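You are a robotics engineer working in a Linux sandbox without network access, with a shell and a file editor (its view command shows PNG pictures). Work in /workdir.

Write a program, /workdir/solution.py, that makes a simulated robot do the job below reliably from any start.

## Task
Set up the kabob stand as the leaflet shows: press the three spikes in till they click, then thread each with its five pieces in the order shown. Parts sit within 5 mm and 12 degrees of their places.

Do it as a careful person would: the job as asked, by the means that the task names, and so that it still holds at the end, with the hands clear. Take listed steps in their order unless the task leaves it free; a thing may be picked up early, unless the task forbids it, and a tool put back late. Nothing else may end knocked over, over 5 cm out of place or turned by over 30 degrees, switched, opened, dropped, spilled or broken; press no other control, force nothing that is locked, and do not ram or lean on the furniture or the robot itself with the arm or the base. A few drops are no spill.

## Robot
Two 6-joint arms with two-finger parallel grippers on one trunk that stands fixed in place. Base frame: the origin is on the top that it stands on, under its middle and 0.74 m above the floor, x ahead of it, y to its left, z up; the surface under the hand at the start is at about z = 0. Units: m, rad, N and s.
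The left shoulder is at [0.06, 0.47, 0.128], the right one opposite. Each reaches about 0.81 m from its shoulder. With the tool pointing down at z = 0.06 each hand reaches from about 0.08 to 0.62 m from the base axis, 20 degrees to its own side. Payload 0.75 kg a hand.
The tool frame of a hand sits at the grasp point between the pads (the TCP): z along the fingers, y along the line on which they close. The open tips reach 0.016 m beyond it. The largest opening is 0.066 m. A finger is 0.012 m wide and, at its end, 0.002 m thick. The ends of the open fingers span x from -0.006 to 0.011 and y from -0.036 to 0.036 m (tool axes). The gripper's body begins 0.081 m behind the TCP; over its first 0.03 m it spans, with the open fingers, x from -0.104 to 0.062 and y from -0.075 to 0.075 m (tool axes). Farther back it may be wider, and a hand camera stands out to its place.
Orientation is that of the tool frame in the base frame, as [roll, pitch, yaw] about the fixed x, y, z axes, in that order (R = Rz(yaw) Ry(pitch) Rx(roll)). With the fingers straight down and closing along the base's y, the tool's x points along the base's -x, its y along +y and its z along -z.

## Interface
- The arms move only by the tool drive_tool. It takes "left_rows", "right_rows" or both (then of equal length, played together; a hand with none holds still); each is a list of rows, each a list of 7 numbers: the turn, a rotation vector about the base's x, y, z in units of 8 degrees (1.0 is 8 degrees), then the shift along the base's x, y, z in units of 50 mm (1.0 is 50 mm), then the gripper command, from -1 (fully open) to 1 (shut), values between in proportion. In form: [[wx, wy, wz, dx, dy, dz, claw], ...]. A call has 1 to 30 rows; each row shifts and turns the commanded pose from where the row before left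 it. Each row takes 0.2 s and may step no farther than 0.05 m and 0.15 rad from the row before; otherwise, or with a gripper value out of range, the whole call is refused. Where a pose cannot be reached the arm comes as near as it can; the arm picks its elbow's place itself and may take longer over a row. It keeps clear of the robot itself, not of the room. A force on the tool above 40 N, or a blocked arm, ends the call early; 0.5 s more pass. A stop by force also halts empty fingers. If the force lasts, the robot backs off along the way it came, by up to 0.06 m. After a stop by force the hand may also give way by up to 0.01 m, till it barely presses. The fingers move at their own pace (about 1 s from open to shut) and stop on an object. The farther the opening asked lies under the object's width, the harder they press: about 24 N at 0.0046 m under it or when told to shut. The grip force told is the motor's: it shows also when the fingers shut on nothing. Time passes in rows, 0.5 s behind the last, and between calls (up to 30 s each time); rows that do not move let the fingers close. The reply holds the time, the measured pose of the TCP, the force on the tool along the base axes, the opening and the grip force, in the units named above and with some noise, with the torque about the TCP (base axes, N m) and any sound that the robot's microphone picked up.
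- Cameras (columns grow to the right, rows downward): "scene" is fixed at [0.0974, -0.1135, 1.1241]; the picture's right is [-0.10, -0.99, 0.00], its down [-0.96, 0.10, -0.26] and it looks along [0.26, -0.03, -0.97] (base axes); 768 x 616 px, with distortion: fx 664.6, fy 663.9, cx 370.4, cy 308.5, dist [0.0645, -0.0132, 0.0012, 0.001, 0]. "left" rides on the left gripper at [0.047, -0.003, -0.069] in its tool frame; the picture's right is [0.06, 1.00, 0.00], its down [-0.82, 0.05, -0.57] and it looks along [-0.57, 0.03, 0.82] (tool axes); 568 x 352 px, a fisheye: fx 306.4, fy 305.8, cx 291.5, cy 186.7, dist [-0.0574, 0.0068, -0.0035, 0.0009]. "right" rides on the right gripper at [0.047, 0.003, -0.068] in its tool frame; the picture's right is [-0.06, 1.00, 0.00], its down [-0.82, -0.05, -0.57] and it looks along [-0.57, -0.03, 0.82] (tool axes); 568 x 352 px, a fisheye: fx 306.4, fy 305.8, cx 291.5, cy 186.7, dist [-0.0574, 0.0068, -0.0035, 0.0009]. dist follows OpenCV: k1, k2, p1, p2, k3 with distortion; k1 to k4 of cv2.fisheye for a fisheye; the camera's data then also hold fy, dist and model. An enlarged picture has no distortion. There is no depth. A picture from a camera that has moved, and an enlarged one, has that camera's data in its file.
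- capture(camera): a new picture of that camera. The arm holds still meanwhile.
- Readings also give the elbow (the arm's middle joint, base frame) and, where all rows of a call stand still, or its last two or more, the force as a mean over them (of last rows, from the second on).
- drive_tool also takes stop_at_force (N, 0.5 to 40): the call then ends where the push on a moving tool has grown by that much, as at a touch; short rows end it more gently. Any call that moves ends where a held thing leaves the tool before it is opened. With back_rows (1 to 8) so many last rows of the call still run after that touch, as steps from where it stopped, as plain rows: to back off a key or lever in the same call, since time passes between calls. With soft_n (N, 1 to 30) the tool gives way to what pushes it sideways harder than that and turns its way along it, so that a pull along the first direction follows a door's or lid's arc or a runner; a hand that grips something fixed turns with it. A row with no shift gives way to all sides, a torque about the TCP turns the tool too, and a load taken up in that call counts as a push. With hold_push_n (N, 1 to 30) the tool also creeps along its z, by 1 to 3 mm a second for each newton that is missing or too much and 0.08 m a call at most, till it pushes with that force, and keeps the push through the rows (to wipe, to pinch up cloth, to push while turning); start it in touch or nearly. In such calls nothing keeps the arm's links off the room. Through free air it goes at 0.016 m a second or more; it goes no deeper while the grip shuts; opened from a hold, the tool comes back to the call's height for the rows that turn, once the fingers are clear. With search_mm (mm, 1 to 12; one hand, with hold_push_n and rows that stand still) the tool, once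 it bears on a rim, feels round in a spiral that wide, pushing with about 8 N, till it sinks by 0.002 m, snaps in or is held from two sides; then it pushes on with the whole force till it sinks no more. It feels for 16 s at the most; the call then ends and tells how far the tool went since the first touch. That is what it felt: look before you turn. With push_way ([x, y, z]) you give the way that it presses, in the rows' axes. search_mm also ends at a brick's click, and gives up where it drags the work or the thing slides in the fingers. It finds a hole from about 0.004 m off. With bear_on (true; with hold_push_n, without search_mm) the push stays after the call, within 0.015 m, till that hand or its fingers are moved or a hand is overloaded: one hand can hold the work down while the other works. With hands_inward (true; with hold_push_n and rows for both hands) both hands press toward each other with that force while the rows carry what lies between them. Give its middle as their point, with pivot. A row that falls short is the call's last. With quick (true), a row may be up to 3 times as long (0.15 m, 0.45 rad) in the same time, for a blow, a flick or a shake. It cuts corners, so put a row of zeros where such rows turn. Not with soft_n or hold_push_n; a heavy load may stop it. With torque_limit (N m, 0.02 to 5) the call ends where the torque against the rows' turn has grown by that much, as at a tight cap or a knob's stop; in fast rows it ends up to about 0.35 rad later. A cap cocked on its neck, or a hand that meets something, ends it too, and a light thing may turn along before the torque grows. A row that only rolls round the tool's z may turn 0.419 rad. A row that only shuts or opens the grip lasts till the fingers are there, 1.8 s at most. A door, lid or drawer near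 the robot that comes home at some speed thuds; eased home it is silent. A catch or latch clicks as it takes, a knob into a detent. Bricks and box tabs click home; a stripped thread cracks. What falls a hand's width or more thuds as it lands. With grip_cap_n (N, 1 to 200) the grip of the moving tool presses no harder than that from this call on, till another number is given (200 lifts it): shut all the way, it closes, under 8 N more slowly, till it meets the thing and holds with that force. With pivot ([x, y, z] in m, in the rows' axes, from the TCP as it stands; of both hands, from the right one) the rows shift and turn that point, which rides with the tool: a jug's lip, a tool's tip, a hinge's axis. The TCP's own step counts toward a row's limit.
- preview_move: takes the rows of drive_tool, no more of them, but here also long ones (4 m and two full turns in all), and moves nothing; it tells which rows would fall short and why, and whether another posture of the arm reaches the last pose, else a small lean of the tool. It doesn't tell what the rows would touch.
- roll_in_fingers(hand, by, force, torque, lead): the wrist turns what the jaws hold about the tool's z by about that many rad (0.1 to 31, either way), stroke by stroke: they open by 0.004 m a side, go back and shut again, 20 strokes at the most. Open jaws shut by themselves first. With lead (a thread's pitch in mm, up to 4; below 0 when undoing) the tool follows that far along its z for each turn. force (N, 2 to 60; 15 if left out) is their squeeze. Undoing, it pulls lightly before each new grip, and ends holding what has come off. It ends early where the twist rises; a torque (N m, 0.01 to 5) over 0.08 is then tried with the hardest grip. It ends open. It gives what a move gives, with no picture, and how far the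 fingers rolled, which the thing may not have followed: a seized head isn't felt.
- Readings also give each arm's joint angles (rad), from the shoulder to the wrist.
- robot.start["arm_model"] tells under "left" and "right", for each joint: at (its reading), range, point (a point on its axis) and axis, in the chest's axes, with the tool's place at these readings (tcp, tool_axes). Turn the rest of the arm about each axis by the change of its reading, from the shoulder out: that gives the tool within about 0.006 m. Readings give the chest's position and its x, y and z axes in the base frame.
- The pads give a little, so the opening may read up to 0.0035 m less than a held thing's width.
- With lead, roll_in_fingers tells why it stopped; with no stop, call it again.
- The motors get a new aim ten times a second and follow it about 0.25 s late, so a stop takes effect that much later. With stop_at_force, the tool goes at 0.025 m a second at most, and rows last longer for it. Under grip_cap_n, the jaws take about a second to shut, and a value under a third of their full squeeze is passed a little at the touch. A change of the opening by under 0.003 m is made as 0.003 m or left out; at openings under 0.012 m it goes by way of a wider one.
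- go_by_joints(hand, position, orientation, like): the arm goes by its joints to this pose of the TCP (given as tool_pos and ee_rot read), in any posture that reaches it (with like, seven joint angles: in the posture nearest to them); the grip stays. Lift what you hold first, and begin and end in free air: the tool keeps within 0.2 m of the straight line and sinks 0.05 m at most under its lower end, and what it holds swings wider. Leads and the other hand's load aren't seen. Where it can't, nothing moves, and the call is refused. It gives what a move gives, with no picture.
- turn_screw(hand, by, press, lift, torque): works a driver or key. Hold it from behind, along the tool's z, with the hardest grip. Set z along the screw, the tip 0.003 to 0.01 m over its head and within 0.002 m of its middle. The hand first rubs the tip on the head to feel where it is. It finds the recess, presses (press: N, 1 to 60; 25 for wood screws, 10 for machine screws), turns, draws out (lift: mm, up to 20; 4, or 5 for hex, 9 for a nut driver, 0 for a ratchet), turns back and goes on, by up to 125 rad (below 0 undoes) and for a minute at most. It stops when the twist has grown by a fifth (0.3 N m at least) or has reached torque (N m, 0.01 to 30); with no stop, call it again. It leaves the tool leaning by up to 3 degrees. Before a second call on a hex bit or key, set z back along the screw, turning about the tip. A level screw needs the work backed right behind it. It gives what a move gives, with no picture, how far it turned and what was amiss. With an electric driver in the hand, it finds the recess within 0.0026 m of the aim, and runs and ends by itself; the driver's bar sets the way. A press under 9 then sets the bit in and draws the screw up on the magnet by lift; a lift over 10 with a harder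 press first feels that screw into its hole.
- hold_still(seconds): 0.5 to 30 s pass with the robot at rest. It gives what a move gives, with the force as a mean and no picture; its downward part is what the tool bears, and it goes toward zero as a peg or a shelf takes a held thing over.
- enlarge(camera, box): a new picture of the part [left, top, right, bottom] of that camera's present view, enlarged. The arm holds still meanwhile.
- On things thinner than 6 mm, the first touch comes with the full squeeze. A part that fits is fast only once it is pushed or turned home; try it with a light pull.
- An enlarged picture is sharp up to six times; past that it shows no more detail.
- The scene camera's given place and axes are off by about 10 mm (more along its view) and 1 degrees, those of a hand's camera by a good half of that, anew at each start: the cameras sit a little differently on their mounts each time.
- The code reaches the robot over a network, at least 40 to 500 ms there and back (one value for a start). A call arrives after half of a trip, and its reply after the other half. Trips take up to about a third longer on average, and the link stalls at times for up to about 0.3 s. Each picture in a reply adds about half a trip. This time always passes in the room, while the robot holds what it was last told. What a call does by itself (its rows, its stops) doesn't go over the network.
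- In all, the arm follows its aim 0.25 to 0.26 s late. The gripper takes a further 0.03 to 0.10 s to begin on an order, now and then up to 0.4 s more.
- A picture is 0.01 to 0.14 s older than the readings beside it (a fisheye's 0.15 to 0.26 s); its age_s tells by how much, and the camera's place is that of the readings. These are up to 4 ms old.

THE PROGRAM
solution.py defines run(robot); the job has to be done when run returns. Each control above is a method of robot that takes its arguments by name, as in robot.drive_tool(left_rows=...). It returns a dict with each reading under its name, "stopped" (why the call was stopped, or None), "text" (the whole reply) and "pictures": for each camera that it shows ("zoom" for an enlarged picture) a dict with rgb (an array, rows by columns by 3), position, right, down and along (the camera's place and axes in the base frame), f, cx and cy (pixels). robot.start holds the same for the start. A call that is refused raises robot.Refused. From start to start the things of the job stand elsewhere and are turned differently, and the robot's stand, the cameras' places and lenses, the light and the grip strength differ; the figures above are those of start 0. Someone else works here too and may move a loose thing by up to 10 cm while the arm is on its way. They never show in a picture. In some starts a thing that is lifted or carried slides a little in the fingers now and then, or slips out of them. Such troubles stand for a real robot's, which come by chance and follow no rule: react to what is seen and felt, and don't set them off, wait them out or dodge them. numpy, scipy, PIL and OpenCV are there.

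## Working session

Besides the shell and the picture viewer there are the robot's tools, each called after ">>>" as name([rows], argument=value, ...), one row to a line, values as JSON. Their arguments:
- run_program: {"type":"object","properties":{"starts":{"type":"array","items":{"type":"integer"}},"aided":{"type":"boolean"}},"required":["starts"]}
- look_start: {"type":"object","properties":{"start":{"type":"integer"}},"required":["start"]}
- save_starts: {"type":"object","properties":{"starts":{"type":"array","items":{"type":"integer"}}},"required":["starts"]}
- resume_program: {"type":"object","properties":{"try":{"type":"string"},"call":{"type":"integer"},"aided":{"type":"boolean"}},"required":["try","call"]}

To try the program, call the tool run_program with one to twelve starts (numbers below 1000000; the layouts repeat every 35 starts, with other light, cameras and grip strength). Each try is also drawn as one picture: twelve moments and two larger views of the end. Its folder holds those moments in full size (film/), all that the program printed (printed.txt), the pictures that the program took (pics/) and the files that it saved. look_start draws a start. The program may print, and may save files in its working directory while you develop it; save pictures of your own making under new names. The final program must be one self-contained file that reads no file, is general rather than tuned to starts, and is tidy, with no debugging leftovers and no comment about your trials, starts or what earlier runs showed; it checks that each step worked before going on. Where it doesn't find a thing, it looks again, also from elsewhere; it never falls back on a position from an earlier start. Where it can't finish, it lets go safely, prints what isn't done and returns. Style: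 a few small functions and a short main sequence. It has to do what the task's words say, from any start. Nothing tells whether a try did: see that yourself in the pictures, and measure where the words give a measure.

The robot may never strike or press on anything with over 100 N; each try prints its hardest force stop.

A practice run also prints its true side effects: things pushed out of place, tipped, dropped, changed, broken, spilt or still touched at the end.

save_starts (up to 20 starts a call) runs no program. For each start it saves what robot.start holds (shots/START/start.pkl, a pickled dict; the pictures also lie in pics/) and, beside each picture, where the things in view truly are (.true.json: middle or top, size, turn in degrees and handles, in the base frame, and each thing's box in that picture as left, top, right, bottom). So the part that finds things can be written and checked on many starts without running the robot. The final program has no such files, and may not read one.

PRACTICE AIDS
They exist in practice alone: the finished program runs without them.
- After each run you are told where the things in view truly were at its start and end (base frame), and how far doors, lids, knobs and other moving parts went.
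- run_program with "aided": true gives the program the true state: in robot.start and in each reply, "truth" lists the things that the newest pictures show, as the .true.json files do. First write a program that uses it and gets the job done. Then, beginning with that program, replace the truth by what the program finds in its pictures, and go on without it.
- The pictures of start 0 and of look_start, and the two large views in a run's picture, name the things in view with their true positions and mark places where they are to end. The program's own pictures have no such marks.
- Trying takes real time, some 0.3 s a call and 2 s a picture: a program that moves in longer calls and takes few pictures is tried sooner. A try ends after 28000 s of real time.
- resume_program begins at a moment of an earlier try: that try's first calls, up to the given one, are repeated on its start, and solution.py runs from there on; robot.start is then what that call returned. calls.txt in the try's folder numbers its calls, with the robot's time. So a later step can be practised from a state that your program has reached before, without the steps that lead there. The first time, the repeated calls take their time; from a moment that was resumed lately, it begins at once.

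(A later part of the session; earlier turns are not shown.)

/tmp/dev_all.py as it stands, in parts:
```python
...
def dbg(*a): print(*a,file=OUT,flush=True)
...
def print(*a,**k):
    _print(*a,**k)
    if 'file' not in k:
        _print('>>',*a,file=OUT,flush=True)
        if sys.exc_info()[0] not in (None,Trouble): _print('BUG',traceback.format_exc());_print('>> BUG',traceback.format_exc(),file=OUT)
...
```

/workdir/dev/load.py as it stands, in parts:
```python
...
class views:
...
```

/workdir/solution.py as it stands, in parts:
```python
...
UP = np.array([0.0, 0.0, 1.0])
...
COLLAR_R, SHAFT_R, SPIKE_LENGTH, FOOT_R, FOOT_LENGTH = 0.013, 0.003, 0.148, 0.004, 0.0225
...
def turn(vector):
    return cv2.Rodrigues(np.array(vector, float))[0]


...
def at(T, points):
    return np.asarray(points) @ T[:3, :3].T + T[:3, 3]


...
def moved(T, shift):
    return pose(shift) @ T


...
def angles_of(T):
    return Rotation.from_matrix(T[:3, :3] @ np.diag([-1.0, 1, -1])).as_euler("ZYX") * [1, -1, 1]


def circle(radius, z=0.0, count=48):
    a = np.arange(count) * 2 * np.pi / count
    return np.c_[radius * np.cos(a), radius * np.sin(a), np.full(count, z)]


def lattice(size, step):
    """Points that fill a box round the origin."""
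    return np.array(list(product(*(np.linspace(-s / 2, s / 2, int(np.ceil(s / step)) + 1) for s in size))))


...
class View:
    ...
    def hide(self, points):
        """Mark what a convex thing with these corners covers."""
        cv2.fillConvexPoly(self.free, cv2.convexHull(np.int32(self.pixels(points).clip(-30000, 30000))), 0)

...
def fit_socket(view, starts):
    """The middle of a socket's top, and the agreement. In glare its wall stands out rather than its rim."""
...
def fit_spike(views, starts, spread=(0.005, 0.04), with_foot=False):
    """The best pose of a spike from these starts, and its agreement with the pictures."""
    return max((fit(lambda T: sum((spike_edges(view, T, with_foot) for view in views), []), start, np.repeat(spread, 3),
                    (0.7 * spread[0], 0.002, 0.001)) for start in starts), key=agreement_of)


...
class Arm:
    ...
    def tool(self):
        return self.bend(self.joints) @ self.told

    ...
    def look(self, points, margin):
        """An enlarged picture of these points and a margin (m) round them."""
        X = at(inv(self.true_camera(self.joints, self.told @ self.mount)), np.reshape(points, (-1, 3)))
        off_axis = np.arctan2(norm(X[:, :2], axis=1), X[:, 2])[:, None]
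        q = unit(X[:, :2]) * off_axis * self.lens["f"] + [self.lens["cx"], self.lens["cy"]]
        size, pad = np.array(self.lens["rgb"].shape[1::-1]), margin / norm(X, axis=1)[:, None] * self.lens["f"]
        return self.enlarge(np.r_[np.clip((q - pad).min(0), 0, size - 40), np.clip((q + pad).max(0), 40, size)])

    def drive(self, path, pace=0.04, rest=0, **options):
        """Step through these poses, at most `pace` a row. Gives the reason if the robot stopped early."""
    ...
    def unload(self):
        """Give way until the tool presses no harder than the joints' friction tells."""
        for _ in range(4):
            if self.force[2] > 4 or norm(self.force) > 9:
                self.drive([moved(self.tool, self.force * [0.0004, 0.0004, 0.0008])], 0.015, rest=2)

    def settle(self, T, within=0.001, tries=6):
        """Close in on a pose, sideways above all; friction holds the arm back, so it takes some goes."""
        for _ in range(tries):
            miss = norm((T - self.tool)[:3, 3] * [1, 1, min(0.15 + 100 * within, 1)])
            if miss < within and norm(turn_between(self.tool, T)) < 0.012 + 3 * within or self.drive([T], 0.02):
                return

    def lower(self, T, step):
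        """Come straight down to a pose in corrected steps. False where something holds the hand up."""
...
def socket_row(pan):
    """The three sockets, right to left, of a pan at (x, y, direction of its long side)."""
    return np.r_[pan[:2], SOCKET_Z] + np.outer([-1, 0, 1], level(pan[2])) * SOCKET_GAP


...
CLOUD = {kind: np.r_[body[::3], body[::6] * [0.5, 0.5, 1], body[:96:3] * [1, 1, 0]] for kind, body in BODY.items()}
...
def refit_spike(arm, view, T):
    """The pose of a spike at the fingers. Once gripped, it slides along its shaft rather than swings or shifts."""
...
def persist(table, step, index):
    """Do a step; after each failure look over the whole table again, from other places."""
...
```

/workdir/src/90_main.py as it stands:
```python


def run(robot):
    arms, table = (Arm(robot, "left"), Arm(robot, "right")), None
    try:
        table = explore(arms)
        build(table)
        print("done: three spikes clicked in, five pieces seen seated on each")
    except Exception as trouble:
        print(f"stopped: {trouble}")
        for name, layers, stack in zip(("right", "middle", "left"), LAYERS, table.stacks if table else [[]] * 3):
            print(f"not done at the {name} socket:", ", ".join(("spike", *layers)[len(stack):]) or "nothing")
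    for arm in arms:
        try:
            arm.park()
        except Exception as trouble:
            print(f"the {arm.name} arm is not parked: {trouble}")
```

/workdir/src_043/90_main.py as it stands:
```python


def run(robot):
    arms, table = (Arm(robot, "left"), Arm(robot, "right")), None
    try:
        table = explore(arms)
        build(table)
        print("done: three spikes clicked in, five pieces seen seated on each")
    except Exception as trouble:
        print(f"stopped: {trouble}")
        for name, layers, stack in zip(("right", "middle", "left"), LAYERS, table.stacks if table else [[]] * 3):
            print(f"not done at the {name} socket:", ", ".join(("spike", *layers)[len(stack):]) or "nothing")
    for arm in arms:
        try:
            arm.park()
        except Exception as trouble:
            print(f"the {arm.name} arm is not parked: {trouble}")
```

```bash
cd /workdir && cat src/50_table.py src/20_view.py
```

```text
# ---------------------------------------------------------------- what stands where

OUTER = ("zucchini", "meatball", "onion", "paneer", "tomato")
MIDDLE = ("onion", "paneer", "tomato", "zucchini", "meatball")
LAYERS = (OUTER, MIDDLE, OUTER)  # per spike from the bottom up, as on the leaflet
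CLOUD = {kind: np.r_[body[::3], body[::6] * [0.5, 0.5, 1], body[:96:3] * [1, 1, 0]] for kind, body in BODY.items()}
CLOUD["paneer"] = lattice(2 * BODY["paneer"][-1], 0.01)
CLOUD["spike"] = np.concatenate([circle(COLLAR_R, 0, 12)]
                                + [circle(SHAFT_R, z, 4) for z in np.linspace(0, SPIKE_LENGTH, 19)])
# per view: direction inward from the shoulder, distance from it, lean of the hand
SURVEY_VIEWS = [(0.1, 0.2, -0.25), (1.1, 0.22, -0.25), (1.3, 0.28, 0.1), (1.1, 0.42, 0.35), (0.55, 0.42, 0.35),
                (0.7, 0.28, 0.1), (0, 0.28, 0.1), (0, 0.42, 0.35)]
SURVEY_SHIFTS = (0.0, 0.2, -0.1, 0.3, 0.1)  # each further look round is from other places


class Thing:
    """A piece or a spike at its pose, with how clearly it was seen."""

    def __init__(self, kind, T, score=1.0):
        self.kind, self.T, self.score = kind, T, score
        self.seen_by, self.view, self.axis_known = None, None, True

    @property
    def place(self):
        return self.T[:3, 3]

    @property
    def cloud(self):
        return at(self.T, CLOUD[self.kind])


class Table:
    """The pan with what is on it, the loose things, and the fixtures that the hands keep clear of."""

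    def __init__(self, arms, pan):
        self.arms, self.pan, self.leaflet, self.rack = arms, pan, None, None
        self.stacks, self.pieces, self.spikes, self.spots = [[], [], []], [], [], []
        posts = [(np.zeros(3), 0.03, 0.4), (np.zeros(3), 0.06, 0.03)]
        posts += [(arm.shoulder * [1, 1, 0], *size) for arm in arms for size in ((0.105, 0.03), (0.075, 0.18))]
        self.fixtures = np.concatenate([foot + circle(radius, z, 32) for foot, radius, height in posts
                                        for z in np.arange(height, 0, -0.02)])

    def seat(self, index, layer):
        """Where the piece of this layer belongs; layer -1 is the spike."""
        heights = [2 * half_height(kind) for kind in LAYERS[index][:layer + 1]]
        z = SEATED_Z + sum(heights) - sum(heights[-1:]) / 2
        return pose(socket_row(self.pan)[index] + (z - SOCKET_Z) * UP, turn(self.pan[2] * UP))

    def stack(self, index):
        return [Thing(kind, self.seat(index, k - 1)) for k, kind in enumerate(self.stacks[index])]

    def loose(self, kind):
        pieces = [piece for piece in self.pieces if piece.kind == kind]
        if not pieces:
            raise Trouble(f"no loose {kind} is seen")
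        return pieces

    def nearest_arm(self, place):
        return min(self.arms, key=lambda arm: norm(arm.shoulder - place))

    def free_holes(self, spike):
        """The holes of rack and pan in which no other spike stands."""
        holes = [*self.rack, *(self.seat(index, -1)[:3, 3] for index in range(3) if not self.stacks[index])]
        others = [other.place for other in self.spikes if other is not spike]
        return [hole for hole in holes if all(norm(hole - place) > 0.03 for place in others)]

    def obstacles(self, but=None):
        rim = lattice((*PAN_SIZE[:2], 0), 0.008)
        rim = rim[(abs(rim[:, :2]) > np.array(PAN_SIZE[:2]) / 2 - 0.01).any(1)]
        pan = [at(pose([*self.pan[:2], PAN_SIZE[2]], turn(self.pan[2] * UP)), rim)]
        pan += [socket + circle(0.013, 0, 12) for socket in socket_row(self.pan)]
        things = self.pieces + self.spikes + [thing for index in range(3) for thing in self.stack(index)]
        return np.concatenate([self.fixtures] + pan + [thing.cloud for thing in things if thing is not but])

    def hide_others(self, view):
        """Mask the pieces that are threaded and those that are printed on the leaflet."""
        view.hide(self.leaflet)
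        for index in range(3):
            for thing in self.stack(index)[1:]:
                view.hide(thing.cloud)
        return view


def look_round(arms, shift):
    """Pictures of the whole table from both hands."""
    views = []
    for arm in arms:
        turn_to(arms, arm).release()
        for inward, radius, lean in SURVEY_VIEWS:
            way = -(inward + shift) * np.sign(arm.shoulder[1])
            arm.travel(arm.from_polar([way, radius + 0.1 * shift, 0.29, 0, lean, 0]))
            views.append(arm.enlarge([74, 0, 494, 190]))
    return views


def spot_pieces(view, kind, half):
    """Pieces of a kind in a picture, each as (agreement, pose)."""
    yaws = (0, 0.5, 1) if kind == "paneer" else (0,)
    found = [best_fit([view], kind, [pose(place, turn(UP * yaw)) for yaw in yaws], (0.009, 0.2))
             for place in blobs(view, kind, view.target, half)]
    return [(agreement, pose(view.on_level(view.pixels(T[:3, 3]), half_height(kind) + 0.006), T[:3, :3]))
            for T, agreement in found]


def note_pieces(table, views, half=0.42):
    """Update the loose pieces: of each kind the clearest, as many as are not threaded yet."""
    found = [Thing(kind, T, agreement) for view in map(table.hide_others, views) for kind in BODY
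             for agreement, T in spot_pieces(view, kind, half)
             if agreement > 0.3 and norm(table.leaflet - T[:3, 3], axis=1).min() > 0.022]
    for piece in table.pieces:
        if any(view.shows(piece.cloud).all() and norm(piece.place - view.target) < half for view in views):
            piece.score *= 0.3
    found, table.pieces = found + table.pieces, []
    for piece in sorted(found, key=lambda p: -p.score):
        known = [p.kind for p in table.pieces] + sum(table.stacks, [])
        if known.count(piece.kind) < 3 and all(norm((piece.place - p.place)[:2]) > 0.03 for p in table.pieces):
            table.pieces.append(piece)


def note_fixtures(table, views):
    """Find the leaflet, the rack and its spikes."""
    face = lattice((*LEAFLET_SIZE, 0), 0.014) + [0, LEAFLET_SIZE[1] / 2, 0]
    leaflet = leaflet_points(find_leaflet(views, table.pan), face[:, 0], face[:, 1])
    table.leaflet = leaflet.mean(0) + 0.92 * (leaflet - leaflet.mean(0))
    row, score = find_row(views, np.array([0.15, table.pan[1], RACK_Z]), 0.55, collar_score, RACK_GAP, 0.004)
    if score < 0.15:
        raise Trouble("the rack with the spikes is not seen")
    rack = at(pose(row.mean(0) - 0.003 * UP, turn(row_pose(row)[2] * UP)), lattice((0.21, 0.05, 0), 0.01))
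    table.fixtures = np.r_[table.fixtures, leaflet, leaflet[::3] + [0.08, 0, 0], rack]
    table.rack, table.spikes = row, [Thing("spike", pose(place)) for place in row]


def bare_spots(views):
    """Places between the two arms where the worktop itself shows."""
    spots = lattice((0.3, 0.48, 0), 0.03) + [0.27, 0, 0]
    discs = spots[:, None] + np.r_[circle(0.015, 0, 8), circle(0.035, 0, 16)]
    offs = []
    for view in views:
        off = (sample(colours(view.rgb), view.pixels(discs)) - wood_colour(view.rgb)) * [1, 1, 0.15]
        offs.append(np.where(view.shows(discs), norm(off, axis=2), 1))
    return spots[np.min(offs, 0).max(1) < 0.09]
# ---------------------------------------------------------------- pictures

USUAL_WOOD = np.float32([0.33, -0.42, 4.6])


def camera_pose(picture):
    axes = np.c_[picture["right"], picture["down"], picture["along"]]
    return pose(picture["position"], Rotation.from_matrix(axes).as_matrix())


def sample(image, pixels):
    return cv2.remap(image, np.float32(pixels), None, cv2.INTER_LINEAR, borderMode=cv2.BORDER_REPLICATE)


def colours(rgb):
    """Each pixel as log(R/G), log(B/G) and log brightness."""
    logs = np.log(cv2.GaussianBlur(np.float32(rgb), (0, 0), 0.8) + 6)
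    return np.dstack([logs[..., 0] - logs[..., 1], logs[..., 2] - logs[..., 1], logs.mean(2)])


def rgb_of(colour):
    logs = np.float32([colour[0], 0, colour[1]])
    return np.exp(logs - logs.mean() + colour[2]) - 6


def radiance(rgb):
    """Undoes the camera's tone curve."""
    y = (np.clip(rgb, 0, 255) / 255) ** 2.2
    return y / (1 - 0.7 * y)


def wood_colour(rgb):
    """The colour of the worktop in a picture, which tells the light and the camera's cast."""
    pixels, wood = colours(rgb).reshape(-1, 3)[::7], USUAL_WOOD
    for width in (0.25, 0.1, 0.06, 0.06):
        wood = np.median(np.r_[[wood], pixels[norm((pixels - wood) * [1, 1, 0.25], axis=1) < width]], 0)
    return wood


class View:
    """An enlarged picture, brought to the usual exposure, with its colours relative to the worktop's."""

    def __init__(self, picture, wood):
        self.rgb = np.float32(picture["rgb"])
        light = radiance(self.rgb) * radiance(rgb_of(USUAL_WOOD)) / radiance(rgb_of(wood))
        self.hue = colours(255 * (light / (1 + 0.7 * light)) ** (1 / 2.2)) - USUAL_WOOD
        self.edgy = np.maximum(self.hue, np.float32([-9, -0.7, -9])) * np.float32([1, 1, 0.4])
        self.not_blue = np.clip(self.hue[..., 0] - self.hue[..., 1] + 0.74, -1, 0.1)
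        self.f, self.middle = picture["f"], np.array([picture["cx"], picture["cy"]])
        self.T = self.told = camera_pose(picture)
        self.unhide()

    def unhide(self):
        self.free = np.pad(np.ones(np.array(self.rgb.shape[:2]) - 6, np.float32), 3)
        return self

    def hide(self, points):
        """Mark what a convex thing with these corners covers."""
        cv2.fillConvexPoly(self.free, cv2.convexHull(np.int32(self.pixels(points).clip(-30000, 30000))), 0)

    def pixels(self, points):
        X = at(inv(self.T), points)
        return X[..., :2] / np.maximum(X[..., 2:], 1e-3) * self.f + self.middle

    def rays(self, pixels):
        d = (np.asarray(pixels) - self.middle) / self.f
        return unit(np.concatenate([d, np.ones_like(d[..., :1])], -1)) @ self.T[:3, :3].T

    def on_level(self, pixels, z):
        d = self.rays(pixels)
        return self.T[:3, 3] + d * (z - self.T[2, 3]) / d[..., 2:]

    @property
    def target(self):
        """The place on the table that lies in the middle of the picture."""
        return self.on_level(np.array(self.free.shape[::-1]) / 2, 0)

    def shows(self, points):
        q = self.pixels(points)
        return sample(self.free, q.reshape(-1, q.shape[-2], 2)).reshape(q.shape[:-1]) > 0.99

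    def scale(self, point):
        """Pixels per metre at a point."""
        return self.f / max(at(inv(self.T), point)[2], 0.02)


def outline(view, T, part, count):
    """Points spread round the outline of a convex part, and the outward normals of their pixels."""
    q = view.pixels(at(T, part))
    a = cv2.convexHull(np.float32(q), returnPoints=False)[:, 0]
    b = np.roll(a, -1)
    lengths = norm(q[b] - q[a], axis=1)
    ends = np.cumsum(lengths)
    s = (np.arange(count) + 0.5) / count * ends[-1]
    k = np.searchsorted(ends, s)
    share = ((ends[k] - s) / lengths[k])[:, None]
    return part[a[k]] * share + part[b[k]] * (1 - share), unit(q[b] - q[a])[k] @ [[0, -1], [1, 0]]


def steps(image, contrast, pixels, normals, reach, breadth):
    """Offset along each normal at which the image, averaged over some breadth, falls most, and how clearly (0 to 1)."""
    t = np.linspace(-1.5, 1.5, 37) * reach
    lines, across = pixels[:, None] + normals[:, None] * t[:, None], normals[:, None] @ [[0, 1], [-1, 0]]
    profiles = [sample(image, lines + across * s * breadth) for s in (-0.5, -0.25, 0, 0.25, 0.5)]
    grain = np.median(norm(np.atleast_3d(profiles[1] - profiles[2])[:, ::4], axis=2))
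    kernel = np.r_[np.linspace(0.3, 1, 5), 0, -np.linspace(1, 0.3, 5)][None] / 3.25
    fall = cv2.filter2D(sum(profiles) / 5, -1, kernel, borderType=cv2.BORDER_REPLICATE)
    fall = fall if fall.ndim == 2 else norm(fall, axis=2)
    k = (fall * np.exp(-0.3 * (t / reach) ** 2))[:, 5:-5].argmax(1) + 5
    before, best, after = (fall[np.arange(len(k)), k + d] for d in (-1, 0, 1))
    between = np.clip((after - before) / np.maximum(2 * (2 * best - before - after), 1e-6), -1, 1)
    return t[k] + between * (t[1] - t[0]), np.clip(best / max(contrast, 3 * grain), 0, 1)


def fit(edges_at, start, spread, reaches):
    """Refine a pose until its edges lie on those in the pictures; also gives the share that do.

    edges_at(T) lists (view, image, contrast, model points, normals); spread is the prior's width."""
    x = np.zeros(6)
    for reach in reaches:
        found, seen, clear = [], [], []
        for view, image, contrast, points, normals in edges_at(nudged(start, x)):
            world = at(nudged(start, x), points)
            q, scale = view.pixels(world), view.scale(world.mean(0))
            offset, clarity = steps(image, contrast, q, normals, max(reach * scale, 3), 0.0025 * scale)
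            seen += list(view.shows(world))
            clear += list(clarity)
            found.append((view, points, normals, q + normals * offset[:, None], scale))
        weight = np.multiply(seen, clear)

        def misses(y):
            T = nudged(start, y)
            return np.concatenate([((v.pixels(at(T, p)) - q) * n).sum(1) / s for v, p, n, q, s in found])

        for width in (reach, reach / 2, reach / 4, reach / 4):
            miss = misses(x)
            slope = np.array([misses(x + d) - miss for d in np.eye(6) * 1e-4]).T / 1e-4
            w = weight / (1 + (miss / width) ** 2) ** 2 / 0.001 ** 2
            prior = 1 / np.square(spread)
            x -= np.linalg.solve(slope.T * w @ slope + np.diag(prior), slope.T @ (w * miss) + prior * x)
    return nudged(start, x), np.mean(weight * (abs(misses(x)) < 0.0008)) / max(np.mean(seen), 0.6)


def agreement_of(found):
    return found[1]


def grid(middle, half, cell):
    steps_ = np.arange(-half, half, cell)
    return middle + np.stack(np.meshgrid(steps_, steps_, [0.0], indexing="ij"), -1)[:, :, 0]


def ring_mean(image, inner, outer, cell):
    n = int(outer / cell) + 1
    d = np.hypot(*np.mgrid[-n:n + 1, -n:n + 1]) * cell
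    kernel = np.float32((d >= inner) & (d < outer))
    return cv2.filter2D(image, -1, kernel / kernel.sum())


def socket_score(hue, cell):
    """How much each place of a top view looks like a steel ring in the blue pan."""
    redness = np.clip(hue[..., 0] - hue[..., 1] + 0.74, -0.7, 0.1)
    steel = redness + np.clip(hue[..., 2] - 0.3, 0, 0.4)
    return ring_mean(steel, 0.006, 0.010, cell) - ring_mean(steel, 0.012, 0.017, cell) \
        - 2 * np.maximum(ring_mean(redness, 0.013, 0.028, cell), -0.15) - 0.3


def collar_score(hue, cell):
    """How much each place of a top view looks like a grey collar on the rack."""
    off_rack = (((hue[..., :2] - [-0.13, -0.04]) / [0.08, 0.13]) ** 2).sum(-1)
    rack = np.float32(np.exp(-off_rack / 2) * (hue[..., 2] > -0.5))
    grey = np.float32(np.clip(hue[..., 1] / 0.2, 0, 1) * (abs(hue[..., 0] + hue[..., 1]) < 0.2))
    return np.minimum(ring_mean(grey, 0.005, 0.012, cell) - ring_mean(grey, 0.015, 0.024, cell),
                      ring_mean(rack, 0.015, 0.024, cell))


def find_row(views, middle, half, score_of, gap, slack):
    """Three round things in a row across the table, right to left, and how clearly they show."""
    cell = 0.002
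    points = grid(middle, half, cell)
    seen = [view.shows(points) for view in views]
    scores = [score_of(sample(view.hue, view.pixels(points)), cell) for view in views]
    score = np.sum(np.multiply(seen, scores), 0) / np.maximum(np.sum(seen, 0), 1)
    n = int(slack / cell)
    loose = cv2.dilate(score, np.ones((2 * n + 1, 2 * n + 1)))
    best = (-9, None)
    for angle in np.radians(np.arange(45, 136, 3)):
        d = np.round(level(angle)[:2] * gap / cell).astype(int)
        three = np.array([loose, np.roll(loose, d, (0, 1)), np.roll(loose, -d, (0, 1))])
        total = (three.min(0) + three.mean(0)) / 2
        k = np.array(np.unravel_index(total.argmax(), total.shape))
        best = max(best, (total.max(), [k - d, k, k + d]), key=lambda b: b[0])
    row = []
    for i, j in best[1]:
        near = (abs(np.indices(score.shape) - np.array([i, j])[:, None, None]) <= n + 1).all(0)
        row.append(points[np.unravel_index(np.where(near, score, -9).argmax(), score.shape)])
    return np.array(row), best[0]


def follow_pan(views, pan):
    """The pan's place (x, y, direction): the one given, unless its blue outline clearly shows elsewhere."""
    cell, corner = 0.002, 0.025
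    points = at(pose([*pan[:2], 0.018], turn(pan[2] * UP)), grid(np.zeros(3), 0.3, cell))
    seen = [view.shows(points) for view in views]
    blue = [np.clip(-4 * sample(view.not_blue, view.pixels(points)), 0, 1) - 0.5 for view in views]
    blue = np.float32(np.sum(np.multiply(seen, blue), 0) / np.maximum(np.sum(seen, 0), 1))
    found = []
    for angle in np.arange(-40, 41) * 0.015:
        beyond = abs(grid(np.zeros(3), 0.17, cell) @ turn(angle * UP))[..., :2] - np.array(PAN_SIZE[:2]) / 2 + corner
        outside = norm(np.maximum(beyond, 0), axis=2) + np.minimum(beyond.max(2), 0) - corner
        rim = np.float32(-np.tanh(outside / 0.003) * (abs(outside) < 0.02))
        score = cv2.filter2D(blue, -1, 2 * rim / abs(rim).sum(), borderType=cv2.BORDER_CONSTANT)
        found.append((np.r_[points.reshape(-1, 3)[score.argmax(), :2], pan[2] + angle], score.max()))
        if angle == 0:
            found.append((pan, score[norm(points[..., :2] - pan[:2], axis=2) < 0.009].max() + 0.12))
    return max(found, key=agreement_of)[0]


def fit_socket(view, starts):
    """The middle of a socket's top, and the agreement. In glare its wall stands out rather than its rim."""
    top, wall = np.r_[circle(SOCKET_R), circle(SOCKET_R, -0.001)], [(z, SOCKET_R + 0.0002) for z in (-0.017, -0.003)]

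    def edges(T):
        return [(view, image, 0.1, *outline(view, T, top, 40)) for image in (view.not_blue, view.edgy)] \
            + [(view, view.edgy, 0.1, *round_edges(view, T, wall, 20))]

    T, agreement = max((fit(edges, pose(start), [0.01] * 3 + [0.03] * 3, (0.004, 0.002, 0.001)) for start in starts),
                       key=agreement_of)
    return T[:3, 3], agreement
```

```bash
cd /workdir && ls runs | tail -8 && cat dev/d.py | head -40 && cat dev/srch.py && cat dev/miss1.py && cat mk.sh final.sh && cat src/05_dbg.py
```

```text
045_start1286
045_start1288
045_start1291
045_start1293
046_start1269
047_start1269
048_start1269
049_start1269
import sys,re
a,b=float(sys.argv[2]),float(sys.argv[3])
for l in open(f'/workdir/runs/{sys.argv[1]}/drives.txt'):
    if a<=float(l.split()[0])<=b:
        g=re.findall(r'\[([^\]]*)\]',l);f=lambda s:' '.join(str(round(float(x))) for x in s.replace(',',' ').split())
        rest=re.sub(r'\[[^\]]*\]','|',l).split('|')
        print(*l.split()[:2],f(g[0]),'L',f(g[1]),'F',f(g[3]),rest[4].strip(),g[4] if len(sys.argv)>4 else '',rest[5].strip())
import glob,re,numpy as np
for f in sorted(glob.glob('runs/03[89]_*/log.txt')+glob.glob('runs/04[0-2]_*/log.txt')):
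    L=open(f).read().split('\n');s=''
    for i,l in enumerate(L):
        if l.startswith('SPIKE'): s+=' |'
        if l.startswith('  searched'):
            v=[float(x) for x in re.search(r'\[([^\]]*)\]',l).group(1).split()];s+=f' s({np.hypot(*v[:2]):.0f},{v[2]:.0f}{"" if "None" in l else "k" if "sank" in l else "?"})'
        if l.startswith('  pressed'): s+=' OK' if 'True' in l else ' FAIL'
        if l.startswith('>>') and 'spike' in l and 'its spike' not in l and 'done' not in l: s+=' <'+l[3:28]+'>'
    if 's(' in s or 'FAIL' in s: print(f[5:8],f[14:18],s[:250])
import sys,glob,re;sys.path.insert(0,'dev')
from far1 import *
run,like='045_start1269','046_start1269'
T=[float(l.split()[1]) for l in open(f'runs/{run}/calls.txt') if 'enlarge' in l]
F=sorted(glob.glob(f'runs/{run}/pics/*zoom.png'),key=lambda f:int(f.split('/')[-1].split('_')[0]))
V=views(like);t=table_of(like);arm=t.arms[0];log=pickle.load(open(f'runs/{like}/log.pkl','rb'))
def get(time,width):
    P=pic(F[np.argmin(abs(np.array(T)-time))]);told=camera_pose(P)@inv(arm.mount)
    arm.errors=log['left'].copy();arm.errors[:6]=0;arm.told=told;arm.width=width
    v=View(P,V.D[-1]['wood']);v.T=arm.true_camera(arm.joints,v.told)
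    for s in (1,-1): v.hide(at(arm.tool,(FINGER+[0,width/2,0])*[1,s,1]))
    return v
def foot(H): return (at(H,[0,0,-FOOT_LENGTH])*1000).round(1)
if __name__=='__main__':
    for i,d in enumerate(V.D):
        if d['tag']: print(i,round(d['t']),(d['tag'][1][:3,3]*1000).round(1),d['tag'][1][:3,2].round(3),foot(d['tag'][1]))
    H=[d['tag'][1] for d in V.D if d['tag']][0];ims=[]
    for time in (371,387,461):
        v=get(time,0.0047);arm.opening=0
        P,a=refit_spike(arm,v,arm.tool@H);H=inv(arm.tool)@P
        print(time,(H[:3,3]*1000).round(1),H[:3,2].round(3),foot(H),round(a,2),arm.told[:3,3],np.degrees(angles_of(arm.told)).round(1))
        ims.append(draw(v,at(P,np.r_[circle(COLLAR_R),circle(COLLAR_R,-.003),circle(FOOT_R,-FOOT_LENGTH),CLOUD['spike']]),name=None))
    mont(ims,3,.75)
#!/bin/bash
# full program with logging
cd /workdir; python3 - <<'P'
s=open('dev/restore.py').read()
a=s.index('def run(robot):');b=s.index('_take=Arm.take')
open('/tmp/dev_all.py','w').write(s[:a]+s[b:]+open('dev/full.py').read()+s[a:b])
P
./build.sh src/90_main.py /tmp/dev_all.py "$@"
#!/bin/bash
cd /workdir; cat src/00_head.txt src/[1-9][0-9]_*.py | grep -v '^ *dbg(' | python3 -c "import sys,re;sys.stdout.write(re.sub(r'\n{4,}','\n\n\n',sys.stdin.read()))" > solution.py; python3 -m py_compile solution.py
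import pickle
def dbg(*a): print(*a, flush=True)
```

```bash
cd /workdir && sed -n 236,292p runs/045_start1269/calls.txt | cut -c1-200; ls runs/045_start1269; cat runs/045_start1269/printed.txt | head -30
```

```text
236 380.3 s drive_tool
237 381.7 s drive_tool
238 383.1 s drive_tool
239 384.4 s drive_tool
240 385.4 s drive_tool
241 386.7 s hold_still
242 387.0 s enlarge
243 390.1 s hold_still
244 390.4 s enlarge
245 392.3 s drive_tool
246 393.3 s drive_tool
247 394.3 s drive_tool
248 395.3 s drive_tool
249 396.4 s drive_tool
250 397.4 s drive_tool
251 398.5 s drive_tool
252 399.6 s drive_tool
253 400.6 s drive_tool
254 402.0 s drive_tool
255 403.4 s drive_tool
256 404.9 s drive_tool
257 423.0 s drive_tool
258 424.4 s drive_tool
259 425.6 s drive_tool
260 426.9 s drive_tool
261 428.1 s drive_tool
262 429.5 s drive_tool
263 430.7 s drive_tool
264 432.0 s drive_tool
265 433.2 s drive_tool
266 434.4 s drive_tool
267 435.6 s drive_tool
268 436.8 s drive_tool
269 438.1 s drive_tool
270 439.4 s drive_tool
271 440.6 s drive_tool
272 441.9 s drive_tool
273 443.1 s drive_tool
274 444.3 s drive_tool
275 445.5 s drive_tool
276 446.7 s drive_tool
277 448.0 s drive_tool
278 449.2 s drive_tool
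279 450.4 s drive_tool
280 451.7 s drive_tool
281 454.5 s drive_tool
282 455.6 s drive_tool
283 456.9 s drive_tool
284 458.4 s drive_tool
285 459.6 s drive_tool
286 460.9 s hold_still
287 461.2 s enlarge
288 463.8 s drive_tool
289 464.9 s drive_tool
290 466.2 s drive_tool
291 467.4 s drive_tool
292 470.2 s drive_tool
calls.txt
film
film.png
pics
printed.txt
solution.py
the spike has left its place in the hand; looking again
no arm can bring a spike to the pan; looking again
no arm can bring a spike to the pan; looking again
no arm can bring a spike to the pan; looking again
no arm can bring a spike to the pan; looking again
no arm can bring a spike to the pan; looking again
no arm can bring a spike to the pan; looking again
no arm can bring a spike to the pan; looking again
no arm can bring a spike to the pan; looking again
no arm can bring a spike to the pan; looking again
no arm can bring a spike to the pan; looking again
stopped: no arm can bring a spike to the pan
not done at the right socket: zucchini, meatball, onion, paneer, tomato
not done at the middle socket: onion, paneer, tomato, zucchini, meatball
not done at the left socket: spike, zucchini, meatball, onion, paneer, tomato
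```

```bash
cd /workdir && python3 dev/srch.py; grep -h "searched" runs/04[0-2]_*/log.txt | cut -c1-330 | sed -e 's/[0-9.]\{4,\} m/X m/g' | awk '{$1="";$2="";$3="";$4="";print}' | cut -c1-260 | sort | uniq -c | sort -rn | head -8
```

```text
038 1151  | OK | OK | s(2,1) OK <the spike is not where it> <the spike is not where it>
038 1163  | OK | s(3,-0) OK | s(3,-1k) OK
039 1160  | s(1,2k) OK | s(1,8k) OK | OK
039 1173  | OK | s(3,1) OK | s(1,-1k) OK
039 1183  | s(0,8k) OK | OK | OK
039 1186  | s(14,7k) s(6,9k) FAIL OK | s(2,-1) OK | s(2,1) OK
040 1226  | s(1,-1k) OK | s(4,-1) OK | OK
040 1229  | OK | OK | s(3,4k) OK
040 1232  | s(1,-0) OK | s(4,10k) OK | OK
040 1234  | OK | OK | s(4,1) OK
040 1237  | FAIL FAIL FAIL FAIL <the spike does not get in> | | | | |
041 1237  | OK | | s(6,16) s(5,6k) OK | s(7,16) s(3,18) s(10,5k) FAIL FAIL FAIL <the spike has left its pl> <no arm can bring a spike > <no arm can bring a spike > <no arm can bring a spike > <no arm can bring a spike > <no arm can bring a spike > <no arm can
041 1238  | OK | s(1,-1k) OK | OK
041 1239  | OK | OK | s(0,7k) OK
041 1240  | s(1,2k) OK | OK | s(8,16) s(2,1) OK
041 1241  | OK | s(3,1) OK | OK
042 1249  | OK | s(2,-0) OK | s(0,1k) OK
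      5     None
      4     stopped in row 5 (left hand): it sank and bears again, or is held from two sides; the commanded pose is now the measured one
      2     ] stopped in row 5 (left hand): it sank and bears again, or is held from two sides; the commanded pose is now the measured one
      1     7.2] stopped in row 5 (left hand): it sank and bears again, or is held from two sides; the commanded pose is now the measured one
      1     17.6] None
      1     16.2] None
      1     16. ] None
      1     15.7] None
```

```bash
cd /workdir && cat dev/restore.py dev/full.py dev/far1.py | cut -c1-220; ls runs/049_start1269 runs/049_start1269/pics; cat runs/049_start1269/printed.txt | cut -c1-400
```

```text
import re

VIEWS=[];TRUTH=[None];TAG=[""]
_enl=Arm.enlarge
def _enlarge(self,box):
    v=_enl(self,box)
    VIEWS.append(dict(arm=self.name,T=v.T,tool=self.tool,width=self.width,f=v.f,cx=v.middle[0],cy=v.middle[1],png=cv2.imencode('.png',np.uint8(v.rgb))[1],t=self.reply['t'],wood=np.median(self.woods[-5:],0),truth=TRUTH[0]
    v.index=len(VIEWS)-1
    return v
Arm.enlarge=_enlarge
_sih=see_in_hand
def see_in_hand(arm,kind,*a,**k):
    TAG[0]=(kind,arm.held)
    try: return _sih(arm,kind,*a,**k)
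    finally: TAG[0]=''
def dump(): pickle.dump(VIEWS,open('views.pkl','wb'))
def restore(robot, folder):
    np.set_printoptions(suppress=True,linewidth=200,precision=4)
    log=pickle.load(open(f'/workdir/runs/{folder}/log.pkl','rb'))
    robot.start=log['start']
    arms=Arm(robot,'left'),Arm(robot,'right')
    r=robot.hold_still(seconds=.5)
    for a in arms:
        a.errors=log.get(a.name,a.errors);a.woods=log.get('woods',{}).get(a.name,a.woods);a.offset=log.get('offsets',{}).get(a.name,a.offset);a.take(r)
    return arms,log
def st(a,tag=''):
    r=a.reply
    dbg(tag,a.tool[:3,3].round(4),np.degrees(angles_of(a.tool)).round(1),'F',r[a.name+'_wrist_force'],'w',a.width,r[a.name+'_grip_force'],r['stopped'] or '',*[l for l in r['text'].split('\n') if not l.startswith(('left_'
def run(robot):
    try: main(robot)
    finally: dump()
_take=Arm.take
LOG=open('drives.txt','w')
def _take2(self,reply):
    _take(self,reply)
    if hasattr(self,'mount'):
        print(round(reply['t'],1),self.name[0],(self.told[:3,3]*1000).round(1),'lead','[0] [0]',self.force,self.width,reply[self.name+'_grip_force'],reply[self.name+'_joint angles'],reply['stopped'] or '',*[l for l in re
Arm.take=_take2
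def save(table,name='table.pkl'):
    for t in table.pieces+table.spikes: t.view=None
    pickle.dump(dict(start=table.arms[0].robot.start,left=table.arms[0].errors,right=table.arms[1].errors,pan=table.pan,stacks=table.stacks,pieces=[(p.kind,p.T) for p in table.pieces],spikes=[p.T for p in table.spikes],s
def restore_table(robot,folder):
    arms,log=restore(robot,folder);table=Table(arms,log['pan'])
    table.stacks,table.spots,table.fixtures=log['stacks'],log['spots'],log['fixtures']
    table.leaflet=log.get('leaflet',np.array([[2.,0,0],[2,.1,0],[2,0,.1]]))
    table.pieces=[Thing(*p) for p in log['pieces']];table.spikes=[Thing('spike',T) for T in log['spikes']]
    return table
_run=run
import traceback,sys,time
_explore=explore
TABLE=[None]
def explore(arms):
    TABLE[0]=_explore(arms);return TABLE[0]
OUT=open('log.txt','w')
def dbg(*a): print(*a,file=OUT,flush=True)
_print=print
def print(*a,**k):
    _print(*a,**k)
    if 'file' not in k:
        _print('>>',*a,file=OUT,flush=True)
        if sys.exc_info()[0] not in (None,Trouble): _print('BUG',traceback.format_exc());_print('>> BUG',traceback.format_exc(),file=OUT)
def main(robot):
    np.set_printoptions(suppress=True,linewidth=200,precision=4)
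    try: _run(robot)
    finally:
        if TABLE[0]: save(TABLE[0])
import sys;sys.path.insert(0,'dev')
from load import *
from solution import *
import types,time
np.set_printoptions(suppress=True,precision=3,linewidth=200)
def table_of(r):
    log=pickle.load(open(f'runs/{r}/log.pkl','rb'));robot=types.SimpleNamespace(start=log['start'])
    arms=Arm(robot,'left'),Arm(robot,'right');table=Table(arms,log['pan'])
    table.stacks,table.spots,table.fixtures=log['stacks'],log['spots'],log['fixtures']
    table.pieces=[Thing(*p) for p in log['pieces']];table.spikes=[Thing('spike',T) for T in log['spikes']]
    return table
if __name__=='__main__':
    t=table_of('027_start21');print(t.pan,t.stacks,[(p.kind,p.place) for p in t.pieces],len(t.spots))
    t.pieces=[];t.stacks=[['spike','zucchini','meatball'],['spike','onion','paneer'],['spike','zucchini','meatball']]
    puts=plan_puts(t,Thing('onion',pose()),t.seat(0,2));print([(p[1].name,round(p[0],1)) for p in puts])
    for x in (.6,.64,.68,.71,.74):
        s=''
        for y in (-.45,-.35,-.25,-.2,-.13,-.05):
            p=Thing('onion',pose([x,y,.0085]));t.pieces=[p];pl=plan_piece(t,p,puts)
            s+=f' {"-" if not pl else pl.arm.name[0]+"DR"[not pl.direct]+str(int(np.degrees(angles_of(pl.tool)[1])))}({norm(p.place[:2]-[.06,-.47]):.2f})'
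        print(x,s)
runs/049_start1269:
calls.txt
drives.txt
film
film.png
log.txt
pics
printed.txt
solution.py
views.pkl

runs/049_start1269/pics:
299_zoom.json
299_zoom.png
```

View /workdir/runs/049_start1269/pics/299_zoom.png

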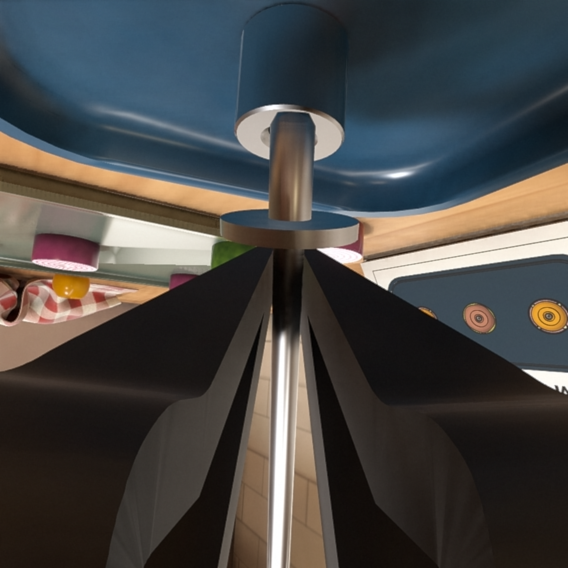

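```bash
cd /workdir && ls runs/047_start1269/pics runs/048_start1269/pics; cat runs/04[789]_start1269/log.txt | cut -c1-400; sed -n '/^def main/,$p' runs/049_start1269/solution.py | tail -25 | cut -c1-200
```

```text
now [ 0.425  -0.1365  0.0628] [-59.3  49.5  -0.7] F [0.0, -2.2, 7.6] w 0.0047 28.4 
[ 0.4224 -0.1373  0.029 ]
  in hand [ 1.1 -0.1  1.5] [ 0.1  0.  -0.1] 0.54 0.0047
[ 0.4274 -0.1403  0.0422] [0.0032 0.0143 0.9999] [ 0.4273 -0.1406  0.0197]
def main(robot):
    np.set_printoptions(suppress=True,linewidth=200,precision=4)
    try: _run(robot)
    finally:
        if TABLE[0]: save(TABLE[0])
def run(robot):
    try: main(robot)
    finally: dump()
def main(robot):
    table=restore_table(robot,'046_start1269');arm=table.arms[0];arm.opening=0
    arm.held=pose([0.0117,0.0003,0.0153],inv(attitude(0,np.arccos(0.658))))
    st(arm,'now');dbg(table.seat(0,-1)[:3,3])
    see_in_hand(arm,'spike',[table.seat(0,-1)[:3,3]-0.02*UP])
    S=arm.tool@arm.held;dbg(S[:3,3],S[:3,2],at(S,-FOOT_LENGTH*UP))ls: cannot access 'runs/047_start1269/pics': No such file or directory
ls: cannot access 'runs/048_start1269/pics': No such file or directory
```

```bash
cd /workdir && cat dev/load.py | cut -c1-200; grep -n "TRUTH\[0\]" dev/restore.py | cut -c150-700; python3 - <<'P'
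import pickle,json
D=pickle.load(open('runs/046_start1269/views.pkl','rb'))
for i,d in enumerate(D):
    if d['tag']:
        print(i,round(d['t']),[t for t in d['truth'] if 'spike' in json.dumps(t) or 'pan' in json.dumps(t)][:3]);break
P
cat runs/046_start1269/log.txt | cut -c1-160 | head -40
```

```text
import json,glob,cv2,numpy as np,sys
sys.path.insert(0,'/workdir')
def pic(f):
    j=json.load(open(f[:-4]+'.json')); 
    j['rgb']=cv2.imread(f)[...,::-1].copy()
    return j
import pickle
class views:
    def __init__(self,run): self.D=pickle.load(open(f'/workdir/runs/{run}/views.pkl','rb'))
    def __len__(self): return len(self.D)
    def __getitem__(self,i):
        import solution as S
        d=self.D[i];T=d['T'];rgb=cv2.imdecode(d['png'],1);wood=d.get('wood',S.USUAL_WOOD)
        v=S.View(dict(rgb=rgb,f=d['f'],cx=d['cx'],cy=d['cy'],position=T[:3,3],right=T[:3,0],down=T[:3,1],along=T[:3,2]),wood)
        for side in (1,-1): v.hide(S.at(d['tool'],(S.FINGER+[0,d['width']/2,0])*[1,side,1]))
        v.tool,v.width,v.arm,v.t=d['tool'],d['width'],d['arm'],d['t'];v.extra=d
        return v
def draw(v,pts=(),name='/tmp/a.png',col=(0,255,0),im=None):
    if im is None: im=np.uint8(v.rgb)[...,::-1].copy()
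    for p in v.pixels(np.reshape(pts,(-1,3))):
        if abs(p).max()<3000: cv2.circle(im,tuple(np.int32(np.round(p*8))),9,col,-1,cv2.LINE_AA,3)
    if name: cv2.imwrite(name,im)
    return im
def mont(ims,n=3,sc=.7,name='/tmp/m.png'):
    ims=[cv2.resize(i,None,fx=sc,fy=sc,interpolation=cv2.INTER_AREA if sc<1 else cv2.INTER_CUBIC) for i in ims]
    H=max(i.shape[0] for i in ims);W=max(i.shape[1] for i in ims);R=(len(ims)+n-1)//n
    M=np.zeros((R*H,n*W,3),np.uint8)
    for k,i in enumerate(ims): M[k//n*H:k//n*H+i.shape[0],k%n*W:k%n*W+i.shape[1]]=i
    cv2.imwrite(name,M)
b))[1],t=self.reply['t'],wood=np.median(self.woods[-5:],0),truth=TRUTH[0],tag=TAG[0]))
right 24 [ 0.1  0.2 -0.3 -0.8 -3.3 -0.1] [-0.5  3.3 -0.5] [ 1.2 -0.3 -0.1] miss [0.15 0.3  0.9 ] [0.03 0.16 0.12 0.26] [ 0.4099 -0.0589  1.7506]
left 24 [-0.7  0.1 -0.3  0.7 -1.   1.2] [-0.2  0.2  3. ] [0.5 0.1 0. ] miss [0.16 0.41 1.01] [0.01 0.26 0.26 0.24] [ 0.4063 -0.0566  1.7526]
  inspect spike left [0.0024 0.0005 0.0002] [ 0.003 -0.011  1.   ] 0.93
SPIKE 0 0 left [10. 52.  0.]
  socket [ 1.5 -0.1  2.7] 0.97
  pregrasp [-0.9  1.3  2.3] 0.91
  grip [-1.6 -0.3  0.5] 0.0048 27.8
  in hand [12.1  0.4  9.3] [-0.   1.4  0. ] 0.83 0.0048
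  in hand [ 0.8 -0.4  0.5] [ 0.1 -0.1 -0.1] 0.88 0.0048
  pressed True [ 0.8 -2.6 17. ] [ 0.421  -0.1305  0.0681]
  inspect spike left [-0.0006  0.0011 -0.0004] [-0.001 -0.007  1.   ] 0.94
  inspect spike left [ 0.0008 -0.0001 -0.0006] [ 0.003 -0.009  1.   ] 0.95
SPIKE 1 1 left [ 0. 46.  0.]
  socket [ 0.2 -0.3  2.5] 0.98
  pregrasp [-0.8  1.5  2.7] 0.9
  grip [-1.1 -0.1 -1.2] 0.0047 27.7
  in hand [-0.4  0.2 -1.1] [-0.1 -0.5  0.1] 0.72 0.0047
  in hand [ 0.6  0.2 -0.2] [-0.2 -0.6  0.2] 0.74 0.0047
  pressed True [-4.4  8.7 19.3] [ 0.4055 -0.0563  0.0514]
SPIKE 2 2 left [20. 46.  0.]
  socket [-1.8 -1.3  1.9] 0.93
  pregrasp [-2.1  2.2  2.9] 0.91
  grip [-2.3 -0.6 -1.1] 0.0044 27.9
  in hand [-1.1  0.6 -0.1] [ 0.1  0.1 -0.1] 0.68 0.0044
  in hand [ 0.  -0.6 -0.1] [-0.  -0.2  0. ] 0.7 0.0044
  pressed True [-2.1  6.5 22.1] [0.3878 0.0225 0.0507]
>> done: three spikes clicked in, five pieces seen seated on eachTraceback (most recent call last):
  File "<stdin>", line 5, in <module>
TypeError: 'NoneType' object is not iterable
```

```bash
cd /workdir && cat > dev/hover.py <<'P'
def build(table):
    robot=table.arms[0].robot;_e=robot.enlarge
    def enl(**k):
        r=_e(**k);TRUTH[0]=r.get('truth');return r
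    try: robot.enlarge=enl
    except Exception as e: dbg('no wrap',e)
    rack = np.mean([spike.place for spike in table.spikes], 0)
    for index in np.argsort(-norm(socket_row(table.pan) - rack, axis=1)):
        persist(table, add_spike, index)
def measure(arm,socket,tag):
    S=arm.tool@arm.held
    for name,pts in (('wide',[*at(S,np.outer([-0.04,0.1],UP)),socket-0.01*UP]),('tight',[S[:3,3],socket-0.008*UP])):
        TAG[0]=(tag+name,arm.held,socket);view=arm.look(pts,0.022 if name=='wide' else 0.016);TAG[0]=''
        P,a=refit_spike(arm,view,S) if name=='wide' else fit_spike([view],[P],(0.002,0.01),with_foot=True)
        view.hide(at(P,CLOUD['spike']));view.hide(at(P,np.r_[circle(FOOT_R+.0005),circle(FOOT_R+.0005,-FOOT_LENGTH)]))
        found,b=fit_socket(view,socket+lattice((0.01,0.01,0),0.005))
        R=turn(-angles_of(arm.tool)[0]*UP)
        dbg('  M',tag,name,'hole-foot',(R@(found-at(P,-FOOT_LENGTH*UP))*1000).round(1),'sock',(R@(found-socket)*1000).round(1),'axis',np.degrees(R@P[:3,2])[:2].round(1),round(a,2),round(b,2))
def plug_in(arm, T):
    socket=at(T@arm.held,-0.003*UP)
    arm.settle(moved(T, 0.034 * UP), 0.001)
    measure(arm,socket,'hover')
    ok=arm.lower(moved(T, 0.004 * UP), 0.005)
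    dbg('  lowered',ok,((arm.tool - T)[:3, 3] * 1000).round(1))
    measure(arm,socket,'down')
    if not ok and (arm.tool - T)[2, 3] > 0.012:
        arm.drive([], rest=5, hold_push_n=8, search_mm=7, push_way=[0, 0, -1])
        dbg('  searched', ((arm.tool - T)[:3, 3] * 1000).round(1), arm.reply['stopped'])
        arm.unload()
        measure(arm,socket,'searched')
    return (arm.tool - T)[2, 3] < 0.012 and norm((arm.tool - T)[:2, 3]) < 0.01
P
./mk.sh dev/hover.py && tail -5 solution.py | cut -c1-100
```

```text
        arm.drive([], rest=5, hold_push_n=8, search_mm=7, push_way=[0, 0, -1])
        dbg('  searched', ((arm.tool - T)[:3, 3] * 1000).round(1), arm.reply['stopped'])
        arm.unload()
        measure(arm,socket,'searched')
    return (arm.tool - T)[2, 3] < 0.012 and norm((arm.tool - T)[:2, 3]) < 0.01
```

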